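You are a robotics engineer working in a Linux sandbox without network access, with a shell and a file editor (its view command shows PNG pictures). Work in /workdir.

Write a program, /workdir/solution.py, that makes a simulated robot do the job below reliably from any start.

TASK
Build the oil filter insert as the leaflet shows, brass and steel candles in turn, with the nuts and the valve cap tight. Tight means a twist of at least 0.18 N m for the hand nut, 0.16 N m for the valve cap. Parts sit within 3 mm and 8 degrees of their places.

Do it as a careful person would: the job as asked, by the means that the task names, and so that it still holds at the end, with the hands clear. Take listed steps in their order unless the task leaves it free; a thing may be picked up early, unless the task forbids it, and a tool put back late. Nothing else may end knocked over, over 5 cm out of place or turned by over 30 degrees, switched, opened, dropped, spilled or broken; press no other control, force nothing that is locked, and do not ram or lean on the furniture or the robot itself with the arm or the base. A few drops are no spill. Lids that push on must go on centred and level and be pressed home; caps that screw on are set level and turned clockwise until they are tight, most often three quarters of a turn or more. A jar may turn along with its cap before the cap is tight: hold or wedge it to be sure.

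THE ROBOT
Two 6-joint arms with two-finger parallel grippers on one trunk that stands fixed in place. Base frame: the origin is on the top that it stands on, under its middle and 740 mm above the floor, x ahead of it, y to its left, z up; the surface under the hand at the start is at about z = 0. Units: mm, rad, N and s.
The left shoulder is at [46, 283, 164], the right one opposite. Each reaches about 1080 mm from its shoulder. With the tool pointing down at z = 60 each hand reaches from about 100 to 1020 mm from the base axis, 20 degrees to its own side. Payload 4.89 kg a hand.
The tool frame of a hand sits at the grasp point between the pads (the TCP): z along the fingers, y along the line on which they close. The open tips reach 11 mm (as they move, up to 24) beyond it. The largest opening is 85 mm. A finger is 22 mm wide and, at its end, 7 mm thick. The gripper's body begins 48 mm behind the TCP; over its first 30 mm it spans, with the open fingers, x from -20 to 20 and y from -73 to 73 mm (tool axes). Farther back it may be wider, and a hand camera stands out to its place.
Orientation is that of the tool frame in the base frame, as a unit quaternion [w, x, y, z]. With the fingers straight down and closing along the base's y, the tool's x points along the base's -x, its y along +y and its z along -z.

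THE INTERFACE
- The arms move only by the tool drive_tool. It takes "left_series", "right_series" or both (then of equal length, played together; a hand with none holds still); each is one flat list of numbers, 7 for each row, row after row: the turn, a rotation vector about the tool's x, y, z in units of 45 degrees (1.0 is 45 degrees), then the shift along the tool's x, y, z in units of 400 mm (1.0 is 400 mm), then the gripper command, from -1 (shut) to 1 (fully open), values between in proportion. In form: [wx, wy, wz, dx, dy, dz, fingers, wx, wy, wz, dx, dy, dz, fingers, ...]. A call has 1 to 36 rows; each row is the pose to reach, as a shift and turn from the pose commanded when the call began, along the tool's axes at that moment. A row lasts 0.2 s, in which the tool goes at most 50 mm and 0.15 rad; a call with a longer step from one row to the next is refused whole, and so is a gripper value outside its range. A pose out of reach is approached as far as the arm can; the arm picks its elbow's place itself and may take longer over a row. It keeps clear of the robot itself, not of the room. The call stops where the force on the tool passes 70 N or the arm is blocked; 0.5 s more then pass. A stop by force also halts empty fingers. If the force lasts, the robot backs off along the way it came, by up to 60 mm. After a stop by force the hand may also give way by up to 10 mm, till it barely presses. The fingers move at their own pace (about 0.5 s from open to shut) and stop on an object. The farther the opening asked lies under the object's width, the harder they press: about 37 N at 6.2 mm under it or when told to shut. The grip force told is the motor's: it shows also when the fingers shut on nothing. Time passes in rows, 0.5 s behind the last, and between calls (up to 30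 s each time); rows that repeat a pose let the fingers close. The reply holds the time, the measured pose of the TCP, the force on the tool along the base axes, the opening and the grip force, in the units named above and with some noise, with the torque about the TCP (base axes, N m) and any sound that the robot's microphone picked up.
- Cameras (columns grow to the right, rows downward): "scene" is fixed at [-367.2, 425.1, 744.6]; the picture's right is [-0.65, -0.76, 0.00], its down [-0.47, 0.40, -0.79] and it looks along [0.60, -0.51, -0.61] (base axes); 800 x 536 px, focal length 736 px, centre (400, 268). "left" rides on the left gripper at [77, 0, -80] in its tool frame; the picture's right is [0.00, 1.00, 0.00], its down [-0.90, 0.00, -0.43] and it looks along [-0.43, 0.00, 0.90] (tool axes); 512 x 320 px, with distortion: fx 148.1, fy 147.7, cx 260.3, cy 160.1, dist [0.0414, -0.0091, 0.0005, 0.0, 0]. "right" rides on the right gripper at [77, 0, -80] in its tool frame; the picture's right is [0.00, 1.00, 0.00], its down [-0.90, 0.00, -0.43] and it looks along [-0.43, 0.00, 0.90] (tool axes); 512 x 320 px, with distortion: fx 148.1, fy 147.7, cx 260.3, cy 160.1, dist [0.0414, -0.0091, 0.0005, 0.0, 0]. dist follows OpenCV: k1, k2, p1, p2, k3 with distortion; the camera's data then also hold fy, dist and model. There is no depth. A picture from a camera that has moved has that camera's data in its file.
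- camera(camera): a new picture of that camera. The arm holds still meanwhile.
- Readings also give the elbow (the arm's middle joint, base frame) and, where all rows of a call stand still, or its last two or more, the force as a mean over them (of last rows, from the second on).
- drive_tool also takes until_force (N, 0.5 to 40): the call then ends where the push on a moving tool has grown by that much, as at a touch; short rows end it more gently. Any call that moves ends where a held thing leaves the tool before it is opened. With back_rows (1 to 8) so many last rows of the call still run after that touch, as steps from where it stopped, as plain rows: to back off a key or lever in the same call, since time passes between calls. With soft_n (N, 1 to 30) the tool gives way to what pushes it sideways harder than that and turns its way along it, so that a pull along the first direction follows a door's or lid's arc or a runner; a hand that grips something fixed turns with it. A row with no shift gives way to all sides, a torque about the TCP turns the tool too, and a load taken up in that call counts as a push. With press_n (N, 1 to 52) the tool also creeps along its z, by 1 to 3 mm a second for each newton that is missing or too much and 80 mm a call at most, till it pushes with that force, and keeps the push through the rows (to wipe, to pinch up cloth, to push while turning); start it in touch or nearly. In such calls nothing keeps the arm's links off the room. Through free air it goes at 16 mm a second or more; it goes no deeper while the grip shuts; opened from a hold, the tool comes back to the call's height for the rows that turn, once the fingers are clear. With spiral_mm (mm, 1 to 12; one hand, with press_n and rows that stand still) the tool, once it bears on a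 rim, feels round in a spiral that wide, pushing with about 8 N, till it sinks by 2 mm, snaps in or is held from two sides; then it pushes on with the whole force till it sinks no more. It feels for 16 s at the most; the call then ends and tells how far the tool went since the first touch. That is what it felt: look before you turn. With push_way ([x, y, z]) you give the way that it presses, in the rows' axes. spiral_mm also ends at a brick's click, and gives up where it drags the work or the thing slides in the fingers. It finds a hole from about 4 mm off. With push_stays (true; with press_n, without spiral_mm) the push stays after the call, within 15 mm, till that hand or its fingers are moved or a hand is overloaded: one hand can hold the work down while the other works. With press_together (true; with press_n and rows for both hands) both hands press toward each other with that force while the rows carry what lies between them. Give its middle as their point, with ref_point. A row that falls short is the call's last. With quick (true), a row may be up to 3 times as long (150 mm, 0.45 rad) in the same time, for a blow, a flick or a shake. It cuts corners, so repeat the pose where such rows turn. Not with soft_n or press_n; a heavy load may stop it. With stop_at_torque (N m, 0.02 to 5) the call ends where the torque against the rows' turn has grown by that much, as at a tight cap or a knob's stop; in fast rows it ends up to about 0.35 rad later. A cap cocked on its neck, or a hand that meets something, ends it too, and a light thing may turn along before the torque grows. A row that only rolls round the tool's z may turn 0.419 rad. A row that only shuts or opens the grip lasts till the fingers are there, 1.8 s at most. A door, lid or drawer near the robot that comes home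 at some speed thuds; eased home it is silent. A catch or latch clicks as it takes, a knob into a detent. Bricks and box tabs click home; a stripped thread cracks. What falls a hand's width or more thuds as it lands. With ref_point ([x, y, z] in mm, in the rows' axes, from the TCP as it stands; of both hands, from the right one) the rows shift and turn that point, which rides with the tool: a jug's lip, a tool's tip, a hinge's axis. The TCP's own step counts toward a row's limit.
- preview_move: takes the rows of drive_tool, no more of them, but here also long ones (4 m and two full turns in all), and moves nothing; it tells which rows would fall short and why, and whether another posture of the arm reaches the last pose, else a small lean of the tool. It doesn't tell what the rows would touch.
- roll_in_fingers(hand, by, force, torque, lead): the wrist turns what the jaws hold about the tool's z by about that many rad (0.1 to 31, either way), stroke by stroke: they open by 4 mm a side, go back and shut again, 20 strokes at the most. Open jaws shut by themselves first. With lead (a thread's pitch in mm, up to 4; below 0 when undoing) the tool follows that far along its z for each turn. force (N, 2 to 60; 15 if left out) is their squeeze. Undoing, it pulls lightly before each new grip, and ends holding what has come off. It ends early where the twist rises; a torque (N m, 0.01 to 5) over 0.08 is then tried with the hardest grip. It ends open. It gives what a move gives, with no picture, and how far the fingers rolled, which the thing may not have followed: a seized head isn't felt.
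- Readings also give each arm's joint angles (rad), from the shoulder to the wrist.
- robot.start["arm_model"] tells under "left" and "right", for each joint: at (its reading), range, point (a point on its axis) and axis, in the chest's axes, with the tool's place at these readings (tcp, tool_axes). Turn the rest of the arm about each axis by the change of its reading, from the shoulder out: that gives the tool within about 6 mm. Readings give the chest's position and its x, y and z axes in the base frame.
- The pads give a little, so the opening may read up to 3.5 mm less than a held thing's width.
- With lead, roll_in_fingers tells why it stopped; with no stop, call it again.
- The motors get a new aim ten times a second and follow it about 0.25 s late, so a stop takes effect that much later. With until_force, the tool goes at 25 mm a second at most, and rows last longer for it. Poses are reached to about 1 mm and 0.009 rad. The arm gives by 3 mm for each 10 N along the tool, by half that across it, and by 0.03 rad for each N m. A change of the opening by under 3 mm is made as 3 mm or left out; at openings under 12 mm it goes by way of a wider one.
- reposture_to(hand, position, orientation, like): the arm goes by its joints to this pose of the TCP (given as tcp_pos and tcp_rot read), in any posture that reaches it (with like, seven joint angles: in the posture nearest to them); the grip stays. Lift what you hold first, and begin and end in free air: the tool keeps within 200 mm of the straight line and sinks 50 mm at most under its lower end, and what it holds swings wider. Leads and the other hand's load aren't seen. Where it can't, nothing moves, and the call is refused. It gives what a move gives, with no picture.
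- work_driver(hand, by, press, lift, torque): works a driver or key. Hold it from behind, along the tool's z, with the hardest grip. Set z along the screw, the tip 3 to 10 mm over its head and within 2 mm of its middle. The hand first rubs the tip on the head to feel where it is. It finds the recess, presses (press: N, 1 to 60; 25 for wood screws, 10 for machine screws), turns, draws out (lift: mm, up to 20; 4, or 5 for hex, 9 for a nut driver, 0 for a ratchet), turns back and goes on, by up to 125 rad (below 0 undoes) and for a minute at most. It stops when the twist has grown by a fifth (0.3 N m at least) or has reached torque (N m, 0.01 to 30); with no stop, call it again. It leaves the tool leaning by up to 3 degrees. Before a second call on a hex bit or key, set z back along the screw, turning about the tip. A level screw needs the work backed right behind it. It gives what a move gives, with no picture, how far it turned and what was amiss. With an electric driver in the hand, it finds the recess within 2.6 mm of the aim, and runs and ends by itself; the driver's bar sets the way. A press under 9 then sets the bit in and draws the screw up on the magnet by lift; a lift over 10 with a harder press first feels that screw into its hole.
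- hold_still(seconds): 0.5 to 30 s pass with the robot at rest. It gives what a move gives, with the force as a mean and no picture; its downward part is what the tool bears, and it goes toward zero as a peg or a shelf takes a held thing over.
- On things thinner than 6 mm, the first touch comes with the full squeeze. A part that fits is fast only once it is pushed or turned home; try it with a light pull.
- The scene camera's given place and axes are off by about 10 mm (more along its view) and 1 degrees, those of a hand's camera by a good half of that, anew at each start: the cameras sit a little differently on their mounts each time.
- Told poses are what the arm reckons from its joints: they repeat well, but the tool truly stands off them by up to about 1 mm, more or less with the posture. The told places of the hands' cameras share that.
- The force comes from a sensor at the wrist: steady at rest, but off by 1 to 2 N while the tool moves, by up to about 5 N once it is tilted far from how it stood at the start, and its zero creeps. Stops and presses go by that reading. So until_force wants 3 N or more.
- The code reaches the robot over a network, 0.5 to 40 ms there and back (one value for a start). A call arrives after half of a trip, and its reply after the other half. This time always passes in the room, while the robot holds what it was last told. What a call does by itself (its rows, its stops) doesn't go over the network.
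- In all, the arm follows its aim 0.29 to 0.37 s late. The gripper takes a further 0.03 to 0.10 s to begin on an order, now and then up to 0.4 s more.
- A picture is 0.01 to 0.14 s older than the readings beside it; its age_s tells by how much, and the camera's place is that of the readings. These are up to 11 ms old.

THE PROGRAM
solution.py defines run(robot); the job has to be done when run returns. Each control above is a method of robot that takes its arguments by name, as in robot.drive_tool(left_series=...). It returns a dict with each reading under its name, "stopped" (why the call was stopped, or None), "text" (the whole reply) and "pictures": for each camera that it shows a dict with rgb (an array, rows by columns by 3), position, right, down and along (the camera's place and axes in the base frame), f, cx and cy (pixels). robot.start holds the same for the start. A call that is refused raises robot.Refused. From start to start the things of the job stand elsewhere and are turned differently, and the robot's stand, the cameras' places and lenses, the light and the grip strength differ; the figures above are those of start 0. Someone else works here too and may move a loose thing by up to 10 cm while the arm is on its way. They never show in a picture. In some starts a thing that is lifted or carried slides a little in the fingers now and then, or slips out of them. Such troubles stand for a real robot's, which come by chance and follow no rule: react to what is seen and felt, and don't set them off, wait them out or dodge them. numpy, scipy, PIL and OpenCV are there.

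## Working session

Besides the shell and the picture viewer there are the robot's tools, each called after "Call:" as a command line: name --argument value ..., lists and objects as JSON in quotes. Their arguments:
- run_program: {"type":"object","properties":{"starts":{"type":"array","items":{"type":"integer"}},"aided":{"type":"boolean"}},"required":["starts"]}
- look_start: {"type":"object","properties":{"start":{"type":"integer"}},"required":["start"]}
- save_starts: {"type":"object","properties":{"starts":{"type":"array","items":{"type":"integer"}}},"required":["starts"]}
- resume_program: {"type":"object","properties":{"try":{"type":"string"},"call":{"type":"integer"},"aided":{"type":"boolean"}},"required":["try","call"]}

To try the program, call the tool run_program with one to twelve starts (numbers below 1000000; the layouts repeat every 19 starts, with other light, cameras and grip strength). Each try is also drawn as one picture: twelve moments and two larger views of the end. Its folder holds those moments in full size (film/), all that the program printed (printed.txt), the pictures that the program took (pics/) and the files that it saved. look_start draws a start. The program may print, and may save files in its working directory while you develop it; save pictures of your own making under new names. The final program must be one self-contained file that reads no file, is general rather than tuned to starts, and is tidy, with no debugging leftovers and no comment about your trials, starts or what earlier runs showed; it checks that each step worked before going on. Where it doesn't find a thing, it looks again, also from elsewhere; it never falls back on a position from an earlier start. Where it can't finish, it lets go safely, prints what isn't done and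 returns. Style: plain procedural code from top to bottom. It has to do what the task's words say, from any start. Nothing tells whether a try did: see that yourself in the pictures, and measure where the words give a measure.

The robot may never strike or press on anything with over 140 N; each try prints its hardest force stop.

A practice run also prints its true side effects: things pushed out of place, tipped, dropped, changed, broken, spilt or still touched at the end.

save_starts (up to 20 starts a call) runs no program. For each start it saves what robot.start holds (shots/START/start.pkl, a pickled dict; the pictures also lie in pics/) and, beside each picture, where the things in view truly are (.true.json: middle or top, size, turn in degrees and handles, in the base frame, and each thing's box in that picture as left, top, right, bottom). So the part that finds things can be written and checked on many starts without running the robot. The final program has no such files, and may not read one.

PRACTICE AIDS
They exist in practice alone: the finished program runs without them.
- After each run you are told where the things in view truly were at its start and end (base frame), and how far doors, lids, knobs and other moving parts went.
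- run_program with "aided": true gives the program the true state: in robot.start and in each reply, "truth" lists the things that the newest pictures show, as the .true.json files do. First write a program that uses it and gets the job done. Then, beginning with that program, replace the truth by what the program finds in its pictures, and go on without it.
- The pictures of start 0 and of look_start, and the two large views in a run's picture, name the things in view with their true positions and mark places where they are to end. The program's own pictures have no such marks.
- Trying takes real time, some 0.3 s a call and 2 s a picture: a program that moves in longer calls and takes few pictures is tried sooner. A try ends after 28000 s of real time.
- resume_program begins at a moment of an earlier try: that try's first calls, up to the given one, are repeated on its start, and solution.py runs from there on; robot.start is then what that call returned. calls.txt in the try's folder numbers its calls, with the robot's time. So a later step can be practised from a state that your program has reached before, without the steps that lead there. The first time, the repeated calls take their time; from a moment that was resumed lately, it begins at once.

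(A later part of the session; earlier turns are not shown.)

```bash
cd /workdir && cat src/60_survey.py src/70_pick.py
```

```text
# ---------------------------------------------------------------- looking over the table

def look_from(robot, hand, poses):
    """Views from those of the poses that the hand can reach."""
    take_turn(robot, hand)
    views = []
    for pose in poses:
        way = route(hand, pose)
        if reachable(robot, hand, way) and move(robot, hand, *way):
            views.append(look(robot, hand))
    return views


def sweep(robot, hand, z):
    """Views of this hand's half of the table."""
    stops = ((340, 400, 90), (520, 420, 0), (520, 190, 0), (470, -20, -50), (320, 20, -60), (200, 120, -80), (290, 210, 20))
    return look_from(robot, hand, [pose_at((x, y * SIDE[hand]), z, yaw * SIDE[hand]) for x, y, yaw in stops])


def circle_round(robot, hand, middle, lift):
    """Views of a spot from four sides, or from as near to that as the arm can stand."""
    away = np.minimum(middle, (520, 900)) - shoulder(hand)
    stand = shoulder(hand) + away * np.clip(np.linalg.norm(away), 280, 720) / np.linalg.norm(away)
    yaws = arm_yaw(hand, stand) + np.array([-135, -45, 45, 135])
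    if aim[hand]["pose"][3] > yaws.mean():
        yaws = yaws[::-1]
    return look_from(robot, hand, [pose_at(stand, SAFE + hang(hand) + lift, yaw) for yaw in yaws])


def missing():
    """How many parts of each kind are neither built, held nor known to stand somewhere."""
    known = [part["kind"] for part in job["loose"] + [job["held"]] if part] + [kind for kind, _ in job["built"]]
    return {kind: shape["count"] - known.count(kind) for kind, shape in KINDS.items() if shape["count"] > known.count(kind)}


def take_stock(views, middle, half):
    """Forget the parts in a window of the table that the views no longer show there, and find the missing ones."""
    for part in list(job["loose"]):
        if (abs(part["place"] - middle) <= half).all():
            near = sorted(views, key=lambda view: np.linalg.norm(eye(view)[0][:2] - part["place"]))[:5]
            place, support = fit_standing(near, part["kind"], part["place"], filter_solids() + loose_solids(part))
            if support < 0.35 or np.linalg.norm(place - part["place"]) > 4:
                log("GONE", part, place, support)
                job["loose"] = [other for other in job["loose"] if other is not part]
    found = detect(views, middle, half, missing(), filter_solids()[:1] + loose_solids())
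    job["loose"] += [{"kind": kind, "place": place} for kind, place, _ in found]
    log("found", *["%s %d,%d %.2f;" % (kind, *place, score) for kind, place, score in found], "missing", missing())
    map_rack()


def look_again(robot, middle):
    """Take stock of what stands round a spot."""
    hand = min(SIDE, key=lambda hand: abs(np.linalg.norm(middle - shoulder(hand)) - 420) + 150 * (hand != job["hand"]))
    take_stock(circle_round(robot, hand, middle, 30), middle, 135)


def search_table(robot, z):
    """Take stock of the whole table."""
    hands = sorted(SIDE, key=lambda hand: hand != job["hand"])
    take_stock([view for hand in hands for view in sweep(robot, hand, z)], *TABLE)


def survey(robot):
    """Calibrate both cameras on the base and find every part."""
    views = []
    for hand, side in SIDE.items():
        own = sweep(robot, hand, 215)
        for attempt in range(3):
            rough = spot_base(own, (320, 0), (230, 400))[0][:2]
            yaw = arm_yaw(hand, rough)
            stops = [(0, 0, 165, 120), (0, 0, 165, 0), (0, 0, 165, -120), (60, 70, 245, -60), (0, -70, 245, 60)]
            close = look_from(robot, hand, [pose_at(rough + (dx, dy), z, yaw + turn * side) for dx, dy, z, turn in stops])
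            pose, support = calibrate(close, rough) if len(close) > 3 else (None, 0)
            log("calibrated", hand, pose, support, calibration[hand])
            if support > 0.5:
                break
            calibration[hand] = np.zeros(6)
            own = sweep(robot, hand, 260 + 40 * attempt)
        else:
            return False
        job["base"] = pose
        views += own + close
    take_stock(views, *TABLE)
    map_room(views)
    return True


def has_plate():
    return ("plate", None) in job["built"]


def filter_outline(pose, view):
    """The edges of the filter as it is built so far that tell where it stands."""
    if has_plate():
        line = plate_outline(np.r_[pose[:2], KINDS["plate"]["seat"]], spun(pose[2]))[0]
        line = np.vstack([line] + [circle(np.r_[on_ring(pose, degrees), STUD_TOP], 2.85, 20) for degrees in (0, 120, 240)])
    else:
        line = base_outline(pose)[0]
    return line, np.ones(len(line))


def fit_filter(views, reaches=(3, 2, 1.5, 1.2)):
    """The filter's pose in the views, starting from where it is thought to be, and the support of its outline."""
    solids = [(x, y, radius + 1.5, foot, top) for x, y, radius, foot, top in filter_solids()[1:]] + loose_solids()
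    return fit(views, filter_outline, job["base"], (3, 3, 3), reaches, solids + held_solids(views[-1]))


def refit_filter(view):
    """Bring the filter's pose up to date from a view. False if it isn't where it was."""
    pose, support = fit_filter([view])
    log("  filter", pose - job["base"], support)
    if support > 0.35:
        job["base"] = pose
    return support > 0.35


def find_filter(robot, hand):
    """Look for the filter round where it last stood."""
    last = job["base"]
    for lift in (30, 110):
        views = circle_round(robot, hand, last[:2], lift)
        if not views:
            continue
        grid = make_grid(last[:2], 220, 1.5)
        maps = level_maps(views, grid, KINDS["plate"]["seat"] + PLATE if has_plate() else DECK)
        place = best_cell(ring_score(maps, RIM) + (not has_plate()) * band_mean(maps, "green", 0, RIM), grid)[0]
        fits = []
        for turn in range(-56, 57, 8):
            job["base"] = np.r_[place, last[2] + turn]
            fits.append(fit_filter(views, (4, 3, 2, 1.5)))
        job["base"], support = max(fits, key=lambda found: found[1])
        log("FILTER found", job["base"], support, "was", last)
        if support > 0.4:
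            return True
        job["base"] = last
    return False

# ---------------------------------------------------------------- picking up

def grip_width(kind):
    return 29.0 if kind == "plate" else 2 * KINDS[kind]["radius"]


def grasp_pose(part, yaw, pitch):
    """The pose at which the shut fingertips are at the part's axis, as far down as its kind wants."""
    shape = KINDS[part["kind"]]
    floor = PLATE if part["kind"] == "plate" else 0.0
    lowest = floor + 2 + 11 * abs(np.sin(np.radians(pitch)))
    pose = pose_at(part["place"], max(shape["rest"] + shape["face"] - shape["grip"], lowest), yaw, pitch)
    pose[:3] -= fingertip(grip_width(part["kind"])) * pose_axes(pose)[:, 2]
    return pose


def wrist_reach(hand, pose):
    return np.linalg.norm(pose[:2] - 250 * pose_axes(pose)[:2, 2] - shoulder(hand))


def grasp_options(part, pitches):
    """Ways to take a part that leave room for the hand, each with a score."""
    solids = filter_solids() + loose_solids(part) + fixed_solids()
    for hand in SIDE:
        for play in (12, 7):
            width = grip_width(part["kind"]) + play
            hull = gripper_points(width)
            for pitch in pitches:
                for yaw in arm_yaw(hand, part["place"]) + np.arange(-160, 161, 10):
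                    pose = grasp_pose(part, yaw, pitch)
                    reach = wrist_reach(hand, pose)
                    gap = clearance(pose, hull, solids) if 230 < reach < 920 else -9
                    effort = (abs(yaw - aim[hand]["pose"][3]) + abs(yaw - arm_yaw(hand, pose))) / 150 + (hand != job["hand"])
                    awkward = 5 * ramp(reach, 290, 230) + 4 * ramp(reach, 650, 900) + 2 * (play < 10) + abs(pitch) / 5
                    if gap > -1:
                        yield min(gap, 12) + 0.1 * min(gap, 30) - effort - awkward, part, hand, yaw, pitch, width


def plan_grasp(robot, parts):
    """Choose among these parts the part, hand, yaw, lean and opening with the most room that the arm can reach."""
    for pitches in ((0,), (-15, 15, 25), (-25, 35, 45)):
        refused = []
        options = [option for part in parts for option in grasp_options(part, pitches)]
        for score, part, hand, yaw, pitch, width in sorted(options, key=lambda option: -option[0]):
            if len(refused) > 12 or any(part is p and (hand, pitch) == way and abs(yaw - y) < 45 for p, way, y in refused):
                continue
            take_turn(robot, hand)
            pose = grasp_pose(part, yaw, pitch)
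            if reachable(robot, hand, route(hand, pose, pose[2] - 25)):
                log("grasp", part["kind"], part["place"], hand, round(yaw), pitch, width, "score", score, "refused", len(refused))
                return part, hand, yaw, pitch, width
            refused.append((part, (hand, pitch), yaw))
    return None


def approach(robot, part, hand, yaw, pitch):
    """Come down round a part in two looks. Gives the views, or None if the part isn't there or the way is blocked."""
    kind, views = part["kind"], []
    over = KINDS[kind]["rest"] + KINDS[kind]["height"] + 34
    for z, reaches in ((SAFE + 25, (4, 3, 2, 1.5, 1.2)), (over, (2.5, 2, 1.5, 1.2))):
        pose = at_height(grasp_pose(part, yaw, pitch), z)
        if not move(robot, hand, *([pose] if views else route(hand, pose))):
            return None
        views.append(look(robot, hand))
        place, support = fit_standing(views[-1:], kind, part["place"], filter_solids() + loose_solids(part), reaches)
        log(" seen", place - part["place"], support)
        if support < 0.3:
            return None
        part["place"] = place
    pose = grasp_pose(part, yaw, pitch)
    return views if move(robot, hand, at_height(pose, over - 5), pose, step=5, until_force=6) else None


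def pick(robot, kind):
    """Take a part of this kind and lift it a little. True if the working hand then holds it."""
    plan = plan_grasp(robot, [part for part in job["loose"] if part["kind"] == kind])
    if plan is None:
        return False
    part, hand, yaw, pitch, width = plan
    aim[hand]["width"] = width
    views = approach(robot, part, hand, yaw, pitch)
    job["loose"] = [other for other in job["loose"] if other is not part]
    if views and abs(set_fingers(robot, hand, 0) - grip_width(kind)) < 2:
        tool, axes = tool_pose(hand)
        foot = axes.T @ (np.r_[part["place"], KINDS[kind]["rest"]] - tool) * (1, 0, 1)
        own = axes.T @ spun(plate_spin(views, part["place"]) if kind == "plate" else 0.0)
        log(" shut", now[hand + "_width"], now[hand + "_finger_force"], foot)
        job["held"] = {"kind": kind, "foot": foot, "axes": own, "taken": (foot, own), "leans": pitch != 0}
        move(robot, hand, shifted(hand, dz=20), step=10)
        if holding(hand):
            return True
    log("PICK FAILED", bool(views), now[hand + "_width"])
    job["held"] = None
    set_fingers(robot, hand, width)
    rise(robot, hand)
    look_again(robot, part["place"])
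    return False


def holding(hand):
    return job["held"] is not None and now[hand + "_width"] > grip_width(job["held"]["kind"]) - 4


def plate_spin(views, place):
    """The yaw of one of the stud holes of the plate that lies here; they are the three smallest of its nine."""
    grid = make_grid(place, RIM, 1.0)
    maps = level_maps(views, grid, PLATE)
    small, large = ring_score(maps, STUD_HOLE), ring_score(maps, TIP_HOLE)
    yaws, studs = pattern_yaw(small - large, grid, place, RING, np.array([0, 120, 240]))
    _, holes = pattern_yaw(small + large, grid, place, RING, np.arange(0, 360, 40))
    return yaws[np.argmax(studs + 2 * holes)]


def measure_held(view):
    """See how the part sits in the fingers now. Gives the support of its outline."""
    held, (tool, axes) = job["held"], view["tool"]
    kind = held["kind"]

    def placed(change):
        turn = Rotation.from_rotvec(change[3:], degrees=True).as_matrix()
        return pivot + change[:3] + turn @ (held["taken"][0] - pivot), turn @ held["taken"][1]

    def outline(change, view):
        foot, own = placed(change)
        if kind == "plate":
            return plate_outline(tool + axes @ foot, axes @ own)
        return part_outline(kind, tool + axes @ foot, axes @ own, view)

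    pivot = np.array([0, 0, fingertip(grip_width(kind)) - 6])
    change, support = fit([view], outline, np.zeros(6), (0.3, 0.5, 0.6, 0.2, 0.5, 2 * (kind == "plate")), (3, 2, 1.5, 1.2, 1.2))
    held["foot"], held["axes"] = placed(change)
    log("  held", change, held["foot"], support)
    return support
```

```bash
cd /workdir && cat src/80_place.py src/90_run.py dev/tail.py dev/lg.sh dev/rv.py build.sh
```

```text
# ---------------------------------------------------------------- putting in place

def carrying_pose(place, z, yaw):
    """The tool's pose at about this yaw that holds the part upright with its foot at this place and height."""
    held = job["held"]
    axes = Rotation.align_vectors([(0, 0, 1)], [upright(yaw) @ held["axes"][:, 2]])[0].as_matrix() @ upright(yaw)
    return pose_of(np.r_[place, z] - axes @ held["foot"], axes, yaw)


def foot_height(hand):
    return held_pose(tool_pose(hand))[0][2]


def release(robot, hand):
    set_fingers(robot, hand, grip_width(job["held"]["kind"]) + 8)
    job["held"] = None
    rise(robot, hand)


def set_down(robot, hand):
    """Stand the held part on a free spot of the table where it is easy to take again."""
    kind = job["held"]["kind"]
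    solids = filter_solids() + loose_solids() + fixed_solids()
    spots, others = make_grid((320, 0), (140, 400), 20).reshape(-1, 2), np.array(solids)
    room = (np.linalg.norm(spots[:, None] - others[:, :2], axis=2) - others[:, 2]).min(1) - KINDS[kind]["radius"]
    score = np.minimum(room, 60) - abs(np.linalg.norm(spots - shoulder(hand), axis=1) - 400) / 6
    score -= np.linalg.norm(spots - aim[hand]["pose"][:2], axis=1) / 40
    hull = gripper_points(grip_width(kind) + 8)
    for spot in spots[np.argsort(-score)[:12]]:
        for yaw in sorted(arm_yaw(hand, spot) + np.arange(-150, 151, 30), key=lambda yaw: abs(yaw - aim[hand]["pose"][3])):
            low = carrying_pose(spot, -3, yaw)
            if 270 < wrist_reach(hand, low) < 800 and clearance(low, hull, solids) > 8 and reachable(robot, hand, route(hand, low)):
                if not move(robot, hand, *route(hand, carrying_pose(spot, 15, yaw))):
                    return False
                move(robot, hand, low, step=2, until_force=4)
                log("set down", kind, spot, held_pose(tool_pose(hand))[0])
                job["loose"].append({"kind": kind, "place": held_pose(tool_pose(hand))[0][:2]})
                release(robot, hand)
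                return True
    return False


def plate_yaw(near):
    """The tool's yaw, nearest to the one given, at which the held plate's stud holes are over the studs."""
    hole = upright(0) @ job["held"]["axes"][:, 0]
    return near + (job["base"][2] - np.degrees(np.arctan2(hole[1], hole[0])) - near + 60) % 120 - 60


def plan_placing(robot, hand, kind, degrees):
    """The yaw with the most room for the hand at the part's seat; for a thread, one that leaves a long first turn."""
    place, shape, options = built_place(kind, degrees), KINDS[kind], []
    depth = shape.get("deep", shape["seat"])
    hull = gripper_points(grip_width(kind) + 8)
    solids = [solid for solid in filter_solids() if np.hypot(*(solid[:2] - place)) > 1] + loose_solids() + fixed_solids()
    middle = arm_yaw(hand, place)
    yaws = middle + np.arange(60 if "pitch" in shape else -150, 151, 10)
    if kind == "plate":
        yaws = [yaw for yaw in plate_yaw(0) + np.arange(-480, 481, 120) if abs(yaw - middle) < 150]
    for yaw in yaws:
        gap = clearance(carrying_pose(place, depth, yaw), hull, solids)
        facing = heading(yaw) @ (job["base"][:2] - place) / RING
        options.append((min(gap, 7) + 1.5 * facing - abs(yaw - aim[hand]["pose"][3]) / 200, gap, yaw))
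    for _, gap, yaw in sorted(options, reverse=True)[:10]:
        if reachable(robot, hand, route(hand, carrying_pose(place, depth, yaw))):
            log("place", kind, degrees, round(yaw), "gap", round(gap, 1))
            return yaw
    return None


def bring_over(robot, hand, kind, degrees):
    """Carry the held part to just over its seat and line it up by sight. True if it got there."""
    yaw, mouth = plan_placing(robot, hand, kind, degrees), KINDS[kind]["mouth"]
    if yaw is None:
        log("NO PLACING")
        return False
    # The plate would hide the base, so it stops short of it for the look.
    aside = 105 * heading(yaw) * (kind == "plate")
    if not move(robot, hand, *route(hand, carrying_pose(built_place(kind, degrees) + aside, SAFE + 5, yaw))):
        return False
    view = look(robot, hand)
    measure_held(view)
    if not refit_filter(view):
        find_filter(robot, hand)
        return False
    if kind == "plate":
        yaw = plate_yaw(yaw)
        if not move(robot, hand, carrying_pose(built_place(kind, degrees), SAFE + 5, yaw)):
            return False
    if mouth < 100:
        if not move(robot, hand, carrying_pose(built_place(kind, degrees), mouth + 16, yaw), step=25):
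            return False
        if not refit_filter(look(robot, hand)):
            return False
    return move(robot, hand, carrying_pose(built_place(kind, degrees), mouth + 4, yaw), step=6, until_force=8)


def insert(robot, hand, kind):
    """Push the held part down into its seat, feeling for the way in if it catches. True if it went all the way."""
    shape = KINDS[kind]
    depth = shape.get("deep", shape["seat"])
    log("  off", held_pose(tool_pose(hand))[0])
    move(robot, hand, shifted(hand, dz=max(depth - 2, shape["mouth"] - 16) - foot_height(hand)), step=1.5, until_force=12)
    log("  first", held_pose(tool_pose(hand))[0], now[hand + "_wrist_force"])
    if holding(hand) and foot_height(hand) > max(depth + 2.5, shape["mouth"] - 12):
        now.update(robot.drive_tool(**rows_for(hand, [aim[hand]["pose"]] * 3), press_n=8, spiral_mm=4))
        adopt_readings(hand)
        log("  SPIRAL", now["stopped"], held_pose(tool_pose(hand))[0], now[hand + "_wrist_force"], now["clock"])
    if holding(hand) and foot_height(hand) > depth + 1:
        move(robot, hand, shifted(hand, dz=depth - 2 - foot_height(hand)), step=4, until_force=10)
        log("  second", held_pose(tool_pose(hand))[0], now[hand + "_wrist_force"])
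    return holding(hand) and foot_height(hand) < depth + 2.5


def twist(hand):
    """How far the wrist's last joint is turned clockwise from the middle of its range, in rad."""
    return -SIDE[hand] * now[hand + "_joint angles"][6]


def roll(robot, hand, angle, step, sink, **options):
    """Turn the hand clockwise about its own axis, in steps of at most so many rad, while it sinks by so many mm."""
    count = max(1, int(np.ceil(abs(angle) / step)))
    rows = [[0, 0, share * angle / (np.pi / 4), 0, 0, share * sink / 400, aim[hand]["width"] / 42.6 - 1]
            for share in np.arange(1, count + 1) / count]
    now.update(robot.drive_tool(**{hand + "_series": np.ravel(rows).tolist()}, **options))
    adopt_readings(hand)
    log("   roll %.2f" % angle, "twist %.2f" % twist(hand), tool_pose(hand)[0], now[hand + "_wrist_force"], now[hand + "_moment"][2], now[hand + "_width"], now[hand + "_finger_force"], now["stopped"])
    return "torque" in (now["stopped"] or "")


def seated_pose(kind, degrees, yaw):
    """The pose at which the fingers hold a part that is home."""
    return grasp_pose({"kind": kind, "place": built_place(kind, degrees)}, yaw, 0) + (0, 0, KINDS[kind]["seat"], 0, 0, 0)


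def regrip(robot, hand, kind, degrees, start):
    """Let go of a nut or the cap, turn the wrist back to this twist and grip again. True if the fingers found it."""
    set_fingers(robot, hand, grip_width(kind) + 10)
    roll(robot, hand, start - twist(hand), 0.41, aim[hand]["pose"][2] - seated_pose(kind, degrees, 0)[2] - 1.5)
    return abs(set_fingers(robot, hand, 0) - grip_width(kind)) < 2


def tighten(robot, hand, kind):
    """Turn slowly till the twist is well over what counts as tight. True if it got there."""
    torque = KINDS[kind]["tight"] + 0.1
    stopped = roll(robot, hand, 1.7, 0.05, 0.2, stop_at_torque=torque)
    return stopped or now[hand + "_moment"][2] > torque - 0.05


def screw_on(robot, hand, kind, degrees):
    """Run a nut or the cap down its thread stroke by stroke and tighten it. True if it is tight."""
    roll(robot, hand, 2.9 - twist(hand), 0.3, 0, press_n=6, stop_at_torque=0.15)
    for _ in range(14):
        if not regrip(robot, hand, kind, degrees, -2.9):
            return False
        if roll(robot, hand, 5.8, 0.41, KINDS[kind]["pitch"] * 5.8 / (2 * np.pi), stop_at_torque=0.15):
            if regrip(robot, hand, kind, degrees, min(twist(hand) - 0.3, 1.0)) and tighten(robot, hand, kind):
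                return True
    return False


def retighten(robot, hand, kind, degrees):
    """Come down on a nut that is already on and tighten it once more."""
    yaw = arm_yaw(hand, built_place(kind, degrees)) + 60
    aim[hand]["width"] = grip_width(kind) + 12
    if not move(robot, hand, *route(hand, at_height(seated_pose(kind, degrees, yaw), SAFE + 30))):
        return False
    tight = (refit_filter(look(robot, hand)) and move(robot, hand, seated_pose(kind, degrees, yaw), step=5, until_force=8)
             and abs(set_fingers(robot, hand, 0) - grip_width(kind)) < 2 and tighten(robot, hand, kind))
    set_fingers(robot, hand, grip_width(kind) + 10)
    rise(robot, hand)
    return tight


def check_seated(view, kind, degrees):
    """How well the view shows this part in its seat."""
    place = np.r_[built_place(kind, degrees), KINDS[kind]["seat"]]
    solids = filter_solids() + loose_solids()
    at, support = fit([view], lambda at, view: part_outline(kind, at, np.eye(3), view), place, (2, 2, 0.5), (2, 1.5, 1.2), solids)
    log("  seated", kind, at - place, support)
    return support


def fetch(robot, kind):
    """Get a part of this kind into the fingers, straight from above. True if the working hand then holds it."""
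    if not any(part["kind"] == kind for part in job["loose"]):
        search_table(robot, 240)
    if not pick(robot, kind):
        return False
    return not job["held"]["leans"] or set_down(robot, job["hand"]) and pick(robot, kind)


def fit_part(robot, kind, degrees):
    """Fetch a part and put it in its place, trying again where that fails. True if it is home."""
    for _ in range(6):
        if job["held"] is None and not fetch(robot, kind):
            continue
        hand = job["hand"]
        if bring_over(robot, hand, kind, degrees) and insert(robot, hand, kind):
            tight = "pitch" not in KINDS[kind] or screw_on(robot, hand, kind, degrees)
            release(robot, hand)
            view = look(robot, hand)
            check_seated(view, kind, degrees)
            job["built"].append((kind, degrees))
            refit_filter(view)
            return tight
        log("PLACE FAILED", now[hand + "_width"], tool_pose(hand)[0])
        if holding(hand):
            rise(robot, hand)
        else:
            release(robot, hand)
            look_again(robot, aim[hand]["pose"][:2])
    return False

# ---------------------------------------------------------------- the job

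def begin(robot):
    now.update(robot.start)
    for hand in SIDE:
        aim[hand] = {"width": 85.2}
        adopt_readings(hand)
    for hand in SIDE:
        move(robot, hand, shifted(hand, dz=max(0, 350 - aim[hand]["pose"][2])))
    for hand in sorted(SIDE, key=lambda hand: -aim[hand]["pose"][1] * SIDE[hand]):
        park(robot, hand)
    return survey(robot)


def build(robot):
    """Take the leaflet's steps in their order. Gives what went wrong, or None."""
    for kind, degrees in STEPS[len(job["built"]):]:
        checkpoint()
        if not fit_part(robot, kind, degrees):
            return "a %s could not be fitted" % kind
        # Each nut draws the plate down a little and so eases the others.
        if (kind, degrees) == ("nut", 240):
            for nut in (0, 120, 240):
                if not any(retighten(robot, job["hand"], "nut", nut) for _ in range(3)):
                    return "a nut could not be tightened"
    return None


def finish(robot, trouble):
    """Put down what is still held, take the hands away and tell how the job stands."""
    if job["held"] is not None and not set_down(robot, job["hand"]):
        release(robot, job["hand"])
    if job["hand"]:
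        park(robot, job["hand"])
    if trouble:
        print("Not done: %s. Not in place: %s." % (trouble, ", ".join(kind for kind, _ in STEPS[len(job["built"]):]) or "nothing"))
    else:
        print("The filter insert is built; its nuts and cap are tight.")


def run(robot):
    finish(robot, build(robot) if begin(robot) else "the filter base was not found")


# ======== development only
import pickle, time, os, traceback
np.set_printoptions(precision=2, suppress=True, linewidth=200)
DEV = {"calls": 0, "t0": time.time(), "file": None}
def log(*a):
    if DEV["file"] is None: DEV["file"] = open("log.txt", "w")
    print("[%d]" % DEV["calls"], *[("%.2f" % x if isinstance(x, (float, np.floating)) else x) for x in a], file=DEV["file"], flush=True)
def checkpoint(tag=None):
    name = "cp%s.pkl" % (tag or len(job["built"]))
    pickle.dump((DEV["calls"], {k: v for k, v in now.items() if k != "pictures"}, aim, camera_gaps, job, calibration), open(name, "wb"))
    log("== checkpoint", name, "clock", now.get("clock"), "real %.0f" % (time.time() - DEV["t0"]))
class Counted:
    def __init__(s, r): s.r = r; s.start = r.start; s.Refused = r.Refused
    def __getattr__(s, n):
        def f(**k):
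            DEV["calls"] += 1
            r = getattr(s.r, n)(**k)
            if n == "camera": DEV["raw"] = r["pictures"][k["camera"]]["rgb"]
            extra = {a: b for a, b in r.items() if not a.startswith(("left_", "right_", "chest", "right ", "left ")) and a not in ("stopped", "text", "clock", "pictures")}
            if extra: log("EXTRA", extra)
            return r
        return f
_look = look
def look(robot, hand):
    v = _look(robot, hand)
    pickle.dump(({**{k: x for k, x in v.items() if k not in ("tone", "free", "rgb")}, "raw": DEV["raw"]}, DEV["calls"], {**job, "room": None}, calibration), open("v%04d.pkl" % DEV["calls"], "wb"))
    return v
def restore(path):
    c, n, a, m, j, cal = pickle.load(open(path, "rb"))
    DEV["calls"] = c; now.update(n); aim.update(a); camera_gaps.update(m); job.update(j); calibration.update(cal)
_run = run
def run(robot):
    try: _run(Counted(robot))
    except Exception: log("CRASH", traceback.format_exc()); raise
    log("end clock", now.get("clock"), "real %.0f" % (time.time() - DEV["t0"]))
    checkpoint("end")
def resumed(robot, path):
    robot = Counted(robot); restore(path)
    try: finish(robot, build(robot))
    except Exception: log("CRASH", traceback.format_exc()); raise
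    checkpoint("end")
#!/bin/bash
# dev/lg.sh RUN [from-call] : compact log
sed -e 's/stopped in row \([0-9]*\) (\(left\|right\) hand): /r\1 /; s/; the commanded pose[^[]*/ /; s/the force on the tool changed by as much as was asked/TOUCH/; s/it sank and bears again, or is held from two sides/SANK/; s/  */ /g' /workdir/runs/$1*/log.txt | awk -v n=${2:-0} -v m=${3:-99999} '{k=substr($1,2)+0} k>=n && k<=m' | cut -c1-${W:-200}
import sys,pickle,glob,re,os; sys.path.insert(0,'/workdir')
import numpy as np, cv2, solution as S
from PIL import Image
np.set_printoptions(precision=2,suppress=True,linewidth=170)
up=lambda a,k:cv2.resize(np.ascontiguousarray(a),None,fx=k,fy=k,interpolation=cv2.INTER_CUBIC)
def load(run,n,state=True):
    """view number n (call number) of a run; also restores job/calibration as they were when it was taken"""
    d=glob.glob(f'/workdir/runs/{run}*')[0]
    v,c,job,cal=pickle.load(open(f'{d}/v{n:04d}.pkl','rb'))
    if 'raw' not in v:
        ns=sorted(int(os.path.basename(p)[1:5]) for p in glob.glob(d+'/v*.pkl'))
        ps=[p for p in sorted(glob.glob(d+'/pics/*.png')) if not os.path.basename(p).startswith('000_')]
        v['raw']=np.array(Image.open(ps[ns.index(n)]).convert('RGB'))
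    rgb=v['raw'].astype(np.float32)
    v['rgb']=cv2.GaussianBlur(rgb,(0,0),0.6); v['tone']=cv2.GaussianBlur(16*np.sqrt(rgb+10),(0,0),0.5)
    if state: S.job.update(job); S.calibration.update(cal)
    S.mask_gripper(v)
    return v
def crop(v,box,k,lines=(),gamma=0.7):
    x0,y0,x1,y1=box
    im=up((255*(v['raw'][y0:y1,x0:x1]/255.)**gamma).astype(np.uint8),k)
    for pts,col in lines:
        for p in S.project(v,pts[:,:3]):
            if np.isfinite(p).all(): cv2.circle(im,(int(round((p[0]-x0+.5)*k-.5)),int(round((p[1]-y0+.5)*k-.5))),1,col,-1)
    return im
def save(ims,name='/tmp/o.png',cols=99):
    rows=[np.hstack(ims[i:i+cols]+[np.zeros_like(ims[0])]*(0 if len(ims)<=cols else max(0,i+cols-len(ims)))) for i in range(0,len(ims),cols)]
    Image.fromarray(np.vstack(rows)).save(name)
#!/bin/bash
# ./build.sh [dev tail files...]  -> solution.py
cd /workdir; cat src/[0-9]*.py "$@" > solution.py
```

Call:
run_program --starts '[19,20,21,22,23,24]'

```text
start 19: the program ran to its end; ended at 880 s after 604 calls; force stops 0; side effects: none; picture: runs/019_start19/film.png
truly, at the start (base frame, mm): filter base middle [309.0, -119.0, 63.0], turned -96.0 degrees; magnet core middle [448.0, -292.0, 35.0], turned 142.0 degrees; brass filter candle middle [232.0, 3.0, 50.0], turned -91.0 degrees; steel filter candle middle [307.0, -290.0, 50.0], turned -99.0 degrees; brass filter candle middle [312.0, 20.0, 50.0], turned -65.0 degrees; steel filter candle middle [244.0, -238.0, 50.0], turned -105.0 degrees; brass filter candle middle [401.0, -8.0, 50.0], turned -94.0 degrees; steel filter candle middle [378.0, -308.0, 50.0], turned -68.0 degrees; spacer tube middle [508.0, -26.0, 39.0], turned -118.0 degrees; thick washer middle [455.0, -104.0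, 16.0], turned -93.0 degrees; spacer tube middle [300.0, 65.0, 39.0], turned -61.0 degrees; thick washer middle [452.0, -159.0, 16.0], turned -93.0 degrees; spacer tube middle [325.0, 232.0, 39.0], turned -96.0 degrees; thick washer middle [449.0, -213.0, 16.0], turned -93.0 degrees; filter top plate middle [256.0, -448.0, 17.0], turned 154.0 degrees; valve poppet middle [186.0, 13.0, 8.0], turned -67.0 degrees
truly, at the end (base frame, mm): filter base middle [309.0, -119.0, 63.0], turned -95.0 degrees; brass filter candle middle [314.0, -175.0, 59.0], turned 29.0 degrees; steel filter candle middle [349.0, -159.0, 59.0], turned 13.0 degrees; brass filter candle middle [355.0, -87.0, 59.0], turned -18.0 degrees; steel filter candle middle [324.0, -65.0, 59.0], turned -162.0 degrees; brass filter candle middle [259.0, -95.0, 59.0], turned -92.0 degrees; steel filter candle middle [255.0, -134.0, 59.0], turned -121.0 degrees; spacer tube middle [286.0, -68.0, 61.0], turned -77.0 degrees; thick washer middle [365.0, -124.0, 108.0], turned -21.0 degrees; spacer tube middle [277.0, -165.0, 61.0], turned -85.0 degrees; thick washer middle [277.0, -165.0, 108.0], turned 57.0 degrees; filter top plate middle [309.0, -119.0, 117.0], turned 145.0 degrees; hand nut middle [286.0, -68.0, 117.0], turned 35.0 degrees; hand nut middle [365.0, -124.0, 117.0], turned 15.0 degrees; hand nut middle [277.0, -165.0, 117.0], turned -58.0 degrees; valve cap middle [309.0, -119.0, 135.0], turned 162.0 degrees
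The filter insert is built; its nuts and cap are tight.

start 20: the program ran to its end; ended at 554 s after 391 calls; force stops 0; side effects: none; picture: runs/019_start20/film.png
truly, at the start (base frame, mm): filter base middle [315.0, -125.0, 63.0], turned -92.0 degrees; magnet core middle [442.0, -328.0, 35.0], turned -25.0 degrees; brass filter candle middle [321.0, 41.0, 50.0], turned -96.0 degrees; steel filter candle middle [168.0, -228.0, 50.0], turned -120.0 degrees; brass filter candle middle [347.0, -14.0, 50.0], turned -89.0 degrees; steel filter candle middle [311.0, -252.0, 50.0], turned -102.0 degrees; brass filter candle middle [371.0, 43.0, 50.0], turned -103.0 degrees; steel filter candle middle [378.0, -261.0, 50.0], turned -96.0 degrees; spacer tube middle [480.0, 71.0, 39.0], turned -98.0 degrees; thick washer middle [460.0, -9.0, 16.0], turned -87.0 degrees; spacer tube middle [499.0, 133.0, 39.0], turned -104.0 degrees; thick washer middle [462.0, -64.0, 16.0], turned -87.0 degrees; spacer tube middle [358.0, 106.0, 39.0], turned -84.0 degrees; thick washer middle [465.0, -119.0, 16.0], turned -87.0 degrees; filter top plate middle [287.0, -375.0, 17.0], turned -91.0 degrees; valve poppet middle [614.0, 79.0, 8.0], turned 114.0 degrees
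truly, at the end (base frame, mm): filter base middle [315.0, -125.0, 63.0], turned -92.0 degrees; magnet core middle [314.0, -124.0, 45.0], turned 1.0 degrees; brass filter candle middle [322.0, -180.0, 60.0], turned 28.0 degrees; steel filter candle middle [326.0, -70.0, 60.0], turned 151.0 degrees; brass filter candle middle [263.0, -103.0, 60.0], turned -160.0 degrees; steel filter candle middle [357.0, -162.0, 60.0], turned 22.0 degrees; brass filter candle middle [360.0, -90.0, 60.0], turned 85.0 degrees; steel filter candle middle [262.0, -142.0, 60.0], turned -120.0 degrees; spacer tube middle [289.0, -75.0, 61.0], turned -128.0 degrees; thick washer middle [460.0, -9.0, 16.0], turned -87.0 degrees; spacer tube middle [381.0, 181.0, 39.0], turned 177.0 degrees; thick washer middle [462.0, -64.0, 16.0], turned -87.0 degrees; spacer tube middle [285.0, -173.0, 61.0], turned -108.0 degrees; thick washer middle [465.0, -119.0, 16.0], turned -87.0 degrees; filter top plate middle [287.0, -375.0, 17.0], turned -91.0 degrees; valve poppet middle [614.0, 79.0, 8.0], turned 114.0 degrees
Not done: a spacer could not be fitted. Not in place: spacer, plate, washer, washer, washer, nut, nut, nut, poppet, spring, cap.

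start 21: the program ran to its end; ended at 948 s after 632 calls; force stops 0; side effects: none; picture: runs/019_start21/film.png
truly, at the start (base frame, mm): filter base middle [300.0, 75.0, 63.0], turned 3.0 degrees; magnet core middle [262.0, -112.0, 35.0], turned -62.0 degrees; brass filter candle middle [168.0, 73.0, 50.0], turned -104.0 degrees; steel filter candle middle [191.0, 28.0, 50.0], turned -96.0 degrees; brass filter candle middle [302.0, 234.0, 50.0], turned -123.0 degrees; steel filter candle middle [302.0, -61.0, 50.0], turned -56.0 degrees; brass filter candle middle [399.0, 216.0, 50.0], turned -66.0 degrees; steel filter candle middle [405.0, -89.0, 50.0], turned -112.0 degrees; spacer tube middle [330.0, 339.0, 39.0], turned -114.0 degrees; thick washer middle [454.0, 109.0, 16.0], turned -97.0 degrees; spacer tube middle [389.0, 368.0, 39.0], turned -59.0 degrees; thick washer middle [447.0, 54.0, 16.0], turned -97.0 degrees; spacer tube middle [378.0, 262.0, 39.0], turned -95.0 degrees; thick washer middle [440.0, 0.0, 16.0], turned -97.0 degrees; filter top plate middle [191.0, -253.0, 17.0], turned -134.0 degrees; valve poppet middle [83.0, 108.0, 8.0], turned -20.0 degrees
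truly, at the end (base frame, mm): filter base middle [300.0, 75.0, 63.0], turned 2.0 degrees; magnet core middle [299.0, 75.0, 45.0], turned -69.0 degrees; brass filter candle middle [282.0, 22.0, 59.0], turned 51.0 degrees; steel filter candle middle [321.0, 24.0, 59.0], turned -100.0 degrees; brass filter candle middle [262.0, 117.0, 59.0], turned -176.0 degrees; steel filter candle middle [245.0, 83.0, 59.0], turned -59.0 degrees; brass filter candle middle [355.0, 87.0, 59.0], turned -41.0 degrees; steel filter candle middle [334.0, 120.0, 59.0], turned 160.0 degrees; spacer tube middle [349.0, 50.0, 61.0], turned -1.0 degrees; thick washer middle [253.0, 46.0, 108.0], turned 33.0 degrees; spacer tube middle [253.0, 46.0, 61.0], turned -88.0 degrees; thick washer middle [349.0, 50.0, 108.0], turned -32.0 degrees; filter top plate middle [300.0, 76.0, 117.0], turned -118.0 degrees; hand nut middle [252.0, 45.0, 117.0], turned 44.0 degrees; hand nut middle [297.0, 131.0, 117.0], turned -144.0 degrees; hand nut middle [349.0, 49.0, 117.0], turned -49.0 degrees
The filter insert is built; its nuts and cap are tight.

start 22: the program ran to its end; ended at 817 s after 709 calls; force stops 0; side effects: none; picture: runs/019_start22/film.png
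truly, at the start (base frame, mm): filter base middle [282.0, -138.0, 63.0], turned -91.0 degrees; magnet core middle [443.0, -393.0, 35.0], turned -163.0 degrees; brass filter candle middle [121.0, -124.0, 50.0], turned -117.0 degrees; steel filter candle middle [238.0, -274.0, 50.0], turned -111.0 degrees; brass filter candle middle [275.0, -28.0, 50.0], turned -60.0 degrees; steel filter candle middle [309.0, -289.0, 50.0], turned -67.0 degrees; brass filter candle middle [387.0, 44.0, 50.0], turned -81.0 degrees; steel filter candle middle [352.0, -272.0, 50.0], turned -93.0 degrees; spacer tube middle [454.0, 52.0, 39.0], turned -114.0 degrees; thick washer middle [433.0, -105.0, 16.0], turned -82.0 degrees; spacer tube middle [313.0, 177.0, 39.0], turned -74.0 degrees; thick washer middle [441.0, -159.0, 16.0], turned -82.0 degrees; spacer tube middle [478.0, 93.0, 39.0], turned -82.0 degrees; thick washer middle [448.0, -214.0, 16.0], turned -82.0 degrees; filter top plate middle [303.0, -435.0, 17.0], turned -25.0 degrees; valve poppet middle [311.0, 242.0, 8.0], turned -58.0 degrees
truly, at the end (base frame, mm): filter base middle [282.0, -138.0, 63.0], turned -91.0 degrees; magnet core middle [282.0, -139.0, 45.0], turned -137.0 degrees; brass filter candle middle [325.0, -102.0, 60.0], turned 82.0 degrees; steel filter candle middle [293.0, -83.0, 60.0], turned -179.0 degrees; brass filter candle middle [291.0, -193.0, 60.0], turned 27.0 degrees; steel filter candle middle [324.0, -174.0, 60.0], turned 4.0 degrees; brass filter candle middle [230.0, -118.0, 60.0], turned -74.0 degrees; steel filter candle middle [229.0, -157.0, 60.0], turned -28.0 degrees; spacer tube middle [253.0, -186.0, 61.0], turned -177.0 degrees; thick washer middle [254.0, -90.0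, 108.0], turned -74.0 degrees; spacer tube middle [254.0, -89.0, 61.0], turned -40.0 degrees; thick washer middle [253.0, -187.0, 108.0], turned 64.0 degrees; thick washer middle [448.0, -214.0, 16.0], turned -82.0 degrees; filter top plate middle [282.0, -139.0, 117.0], turned 29.0 degrees; valve poppet middle [311.0, 242.0, 8.0], turned -58.0 degrees; valve spring middle [418.0, 147.0, 10.0], turned 124.0 degrees
Not done: a washer could not be fitted. Not in place: washer, nut, nut, nut, poppet, spring, cap.

start 23: the program ran to its end; ended at 406 s after 322 calls; force stops 0; side effects: none; picture: runs/019_start23/film.png
truly, at the start (base frame, mm): filter base middle [332.0, -110.0, 63.0], turned -92.0 degrees; magnet core middle [469.0, -304.0, 35.0], turned -77.0 degrees; brass filter candle middle [209.0, -89.0, 50.0], turned -72.0 degrees; steel filter candle middle [216.0, -133.0, 50.0], turned -71.0 degrees; brass filter candle middle [318.0, 7.0, 50.0], turned -93.0 degrees; steel filter candle middle [183.0, -185.0, 50.0], turned -66.0 degrees; brass filter candle middle [376.0, 0.0, 50.0], turned -61.0 degrees; steel filter candle middle [356.0, -274.0, 50.0], turned -122.0 degrees; spacer tube middle [517.0, 52.0, 39.0], turned -54.0 degrees; thick washer middle [462.0, -59.0, 16.0], turned -90.0 degrees; spacer tube middle [455.0, 108.0, 39.0], turned -71.0 degrees; thick washer middle [462.0, -114.0, 16.0], turned -90.0 degrees; spacer tube middle [312.0, 174.0, 39.0], turned -87.0 degrees; thick washer middle [462.0, -169.0, 16.0], turned -90.0 degrees; filter top plate middle [341.0, -394.0, 17.0], turned 11.0 degrees; valve poppet middle [452.0, 177.0, 8.0], turned 114.0 degrees
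truly, at the end (base frame, mm): filter base middle [332.0, -110.0, 63.0], turned -92.0 degrees; magnet core middle [332.0, -109.0, 45.0], turned -115.0 degrees; brass filter candle middle [377.0, -75.0, 60.0], turned -15.0 degrees; steel filter candle middle [279.0, -126.0, 60.0], turned -26.0 degrees; brass filter candle middle [340.0, -165.0, 60.0], turned -21.0 degrees; steel filter candle middle [344.0, -55.0, 60.0], turned -133.0 degrees; brass filter candle middle [281.0, -89.0, 60.0], turned -43.0 degrees; steel filter candle middle [374.0, -147.0, 60.0], turned -62.0 degrees; spacer tube middle [202.0, -40.0, 39.0], turned 152.0 degrees; thick washer middle [462.0, -59.0, 16.0], turned -90.0 degrees; spacer tube middle [455.0, 108.0, 39.0], turned -71.0 degrees; thick washer middle [462.0, -114.0, 16.0], turned -90.0 degrees; spacer tube middle [312.0, 174.0, 39.0], turned -87.0 degrees; thick washer middle [462.0, -169.0, 16.0], turned -90.0 degrees; filter top plate middle [341.0, -394.0, 17.0], turned 11.0 degrees; valve poppet middle [452.0, 177.0, 8.0], turned 114.0 degrees
Not done: a spacer could not be fitted. Not in place: spacer, spacer, spacer, plate, washer, washer, washer, nut, nut, nut, poppet, spring, cap.

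start 24: the program ran to its end; ended at 455 s after 428 calls; force stops 0; side effects: none; picture: runs/019_start24/film.png
truly, at the start (base frame, mm): filter base middle [309.0, -67.0, 63.0], turned -81.0 degrees; magnet core middle [115.0, -231.0, 35.0], turned -55.0 degrees; brass filter candle middle [140.0, 8.0, 50.0], turned -52.0 degrees; steel filter candle middle [290.0, -255.0, 50.0], turned -106.0 degrees; brass filter candle middle [342.0, 67.0, 50.0], turned -68.0 degrees; steel filter candle middle [263.0, -190.0, 50.0], turned -121.0 degrees; brass filter candle middle [406.0, 55.0, 50.0], turned -82.0 degrees; steel filter candle middle [376.0, -224.0, 50.0], turned -93.0 degrees; spacer tube middle [293.0, 102.0, 39.0], turned -103.0 degrees; thick washer middle [467.0, -17.0, 16.0], turned -91.0 degrees; spacer tube middle [455.0, 157.0, 39.0], turned -64.0 degrees; thick washer middle [466.0, -72.0, 16.0], turned -91.0 degrees; spacer tube middle [491.0, 159.0, 39.0], turned -93.0 degrees; thick washer middle [465.0, -127.0, 16.0], turned -91.0 degrees; filter top plate middle [363.0, -391.0, 17.0], turned -43.0 degrees; valve poppet middle [150.0, -38.0, 8.0], turned -153.0 degrees
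truly, at the end (base frame, mm): filter base middle [309.0, -67.0, 63.0], turned -81.0 degrees; magnet core middle [309.0, -67.0, 45.0], turned -110.0 degrees; brass filter candle middle [140.0, 8.0, 50.0], turned -52.0 degrees; steel filter candle middle [290.0, -255.0, 50.0], turned -106.0 degrees; brass filter candle middle [255.0, -56.0, 60.0], turned 39.0 degrees; steel filter candle middle [263.0, -190.0, 50.0], turned -121.0 degrees; brass filter candle middle [346.0, -24.0, 60.0], turned -145.0 degrees; steel filter candle middle [376.0, -224.0, 50.0], turned -93.0 degrees; spacer tube middle [293.0, 102.0, 39.0], turned -103.0 degrees; thick washer middle [467.0, -17.0, 16.0], turned -91.0 degrees; spacer tube middle [455.0, 157.0, 39.0], turned -64.0 degrees; thick washer middle [466.0, -72.0, 16.0], turned -91.0 degrees; spacer tube middle [491.0, 159.0, 39.0], turned -93.0 degrees; thick washer middle [465.0, -127.0, 16.0], turned -91.0 degrees; filter top plate middle [363.0, -391.0, 17.0], turned -43.0 degrees; valve poppet middle [150.0, -38.0, 8.0], turned -153.0 degrees
Not done: a brass candle could not be fitted. Not in place: brass candle, steel candle, steel candle, steel candle, spacer, spacer, spacer, plate, washer, washer, washer, nut, nut, nut, poppet, spring, cap.
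```

```bash
cd /workdir; sort -k4 -n /tmp/mem.log | tail -2; for s in 19 20 21 22 23 24; do echo "--- $s"; grep -c . runs/019_start$s/log.txt; dev/lg.sh 019_start$s | grep -E "FAILED|NO PLACING|GONE|FILTER|CRASH|EXTRA|SPIRAL|end clock|set down" | cut -c1-150 | head -20; done
```

```text
17:44:15 Mem:            3984        2333        1455          13         417        1651 5.01
17:44:00 Mem:            3984        2455        1335          13         416        1529 3.04
--- 19
525
[5] EXTRA {'every row is in reach': ''}
[7] EXTRA {'taken': ''}
[8] EXTRA {'every row is in reach': ''}
[10] EXTRA {'taken': ''}
[11] EXTRA {'every row is in reach': ''}
[13] EXTRA {'taken': ''}
[14] EXTRA {'every row is in reach': ''}
[16] EXTRA {'taken': ''}
[17] EXTRA {'every row is in reach': ''}
[19] EXTRA {'taken': ''}
[20] EXTRA {'every row is in reach': ''}
[22] EXTRA {'taken': ''}
[23] EXTRA {'every row is in reach': ''}
[25] EXTRA {'taken': ''}
[26] EXTRA {'every row is in reach': ''}
[28] EXTRA {'taken': ''}
[29] EXTRA {'every row is in reach': ''}
[31] EXTRA {'taken': ''}
[32] EXTRA {'every row is in reach': ''}
[34] EXTRA {'taken': ''}
--- 20
402
[5] EXTRA {'every row is in reach': ''}
[7] EXTRA {'taken': ''}
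[8] EXTRA {'every row is in reach': ''}
[10] EXTRA {'taken': ''}
[11] EXTRA {'every row is in reach': ''}
[13] EXTRA {'taken': ''}
[14] EXTRA {'every row is in reach': ''}
[16] EXTRA {'taken': ''}
[17] EXTRA {'every row is in reach': ''}
[19] EXTRA {'taken': ''}
[20] EXTRA {'every row is in reach': ''}
[22] EXTRA {'taken': ''}
[23] EXTRA {'every row is in reach': ''}
[25] EXTRA {'taken': ''}
[26] EXTRA {'every row is in reach': ''}
[28] EXTRA {'taken': ''}
[29] EXTRA {'every row is in reach': ''}
[31] EXTRA {'taken': ''}
[32] EXTRA {'every row is in reach': ''}
[34] EXTRA {'taken': ''}
--- 21
945
[1] EXTRA {'head pan, tilt': [0.133, 1.112]}
[2] EXTRA {'head pan, tilt': [0.133, 1.112]}
[3] EXTRA {'head pan, tilt': [0.133, 1.112]}
[4] EXTRA {'head pan, tilt': [0.133, 1.112]}
[5] EXTRA {'every row is in reach': ''}
[6] EXTRA {'head pan, tilt': [0.133, 1.112]}
[7] EXTRA {'taken': ''}
[8] EXTRA {'every row is in reach': ''}
[9] EXTRA {'head pan, tilt': [0.133, 1.112]}
[10] EXTRA {'taken': ''}
[11] EXTRA {'every row is in reach': ''}
[12] EXTRA {'head pan, tilt': [0.133, 1.112]}
[13] EXTRA {'taken': ''}
[14] EXTRA {'every row is in reach': ''}
[15] EXTRA {'head pan, tilt': [0.133, 1.112]}
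[16] EXTRA {'taken': ''}
[17] EXTRA {'every row is in reach': ''}
[18] EXTRA {'head pan, tilt': [0.133, 1.112]}
[19] EXTRA {'taken': ''}
[20] EXTRA {'every row is in reach': ''}
--- 22
563
[5] EXTRA {'every row is in reach': ''}
[7] EXTRA {'taken': ''}
[8] EXTRA {'every row is in reach': ''}
[10] EXTRA {'taken': ''}
[11] EXTRA {'every row is in reach': ''}
[13] EXTRA {'taken': ''}
[14] EXTRA {'every row is in reach': ''}
[16] EXTRA {'taken': ''}
[17] EXTRA {'every row is in reach': ''}
[19] EXTRA {'taken': ''}
[20] EXTRA {'every row is in reach': ''}
[22] EXTRA {'taken': ''}
[23] EXTRA {'every row is in reach': ''}
[25] EXTRA {'taken': ''}
[26] EXTRA {'every row is in reach': ''}
[28] EXTRA {'taken': ''}
[29] EXTRA {'every row is in reach': ''}
[31] EXTRA {'taken': ''}
[32] EXTRA {'every row is in reach': ''}
[34] EXTRA {'taken': ''}
--- 23
295
[5] EXTRA {'every row is in reach': ''}
[7] EXTRA {'taken': ''}
[8] EXTRA {'every row is in reach': ''}
[10] EXTRA {'taken': ''}
[11] EXTRA {'every row is in reach': ''}
[13] EXTRA {'taken': ''}
[14] EXTRA {'every row is in reach': ''}
[16] EXTRA {'taken': ''}
[17] EXTRA {'every row is in reach': ''}
[19] EXTRA {'taken': ''}
[20] EXTRA {'every row is in reach': ''}
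[22] EXTRA {'taken': ''}
[23] EXTRA {'every row is in reach': ''}
[25] EXTRA {'taken': ''}
[26] EXTRA {'every row is in reach': ''}
[28] EXTRA {'taken': ''}
[29] EXTRA {'every row is in reach': ''}
[31] EXTRA {'taken': ''}
[32] EXTRA {'every row is in reach': ''}
[34] EXTRA {'taken': ''}
--- 24
299
[5] EXTRA {'every row is in reach': ''}
[7] EXTRA {'taken': ''}
[8] EXTRA {'every row is in reach': ''}
[10] EXTRA {'taken': ''}
[11] EXTRA {'every row is in reach': ''}
[13] EXTRA {'taken': ''}
[14] EXTRA {'every row is in reach': ''}
[16] EXTRA {'taken': ''}
[17] EXTRA {'every row is in reach': ''}
[19] EXTRA {'taken': ''}
[20] EXTRA {'every row is in reach': ''}
[22] EXTRA {'taken': ''}
[23] EXTRA {'every row is in reach': ''}
[25] EXTRA {'taken': ''}
[26] EXTRA {'every row is in reach': ''}
[28] EXTRA {'taken': ''}
[29] EXTRA {'every row is in reach': ''}
[31] EXTRA {'taken': ''}
[32] EXTRA {'every row is in reach': ''}
[34] EXTRA {'taken': ''}
```

View /workdir/runs/019_start19/film.png

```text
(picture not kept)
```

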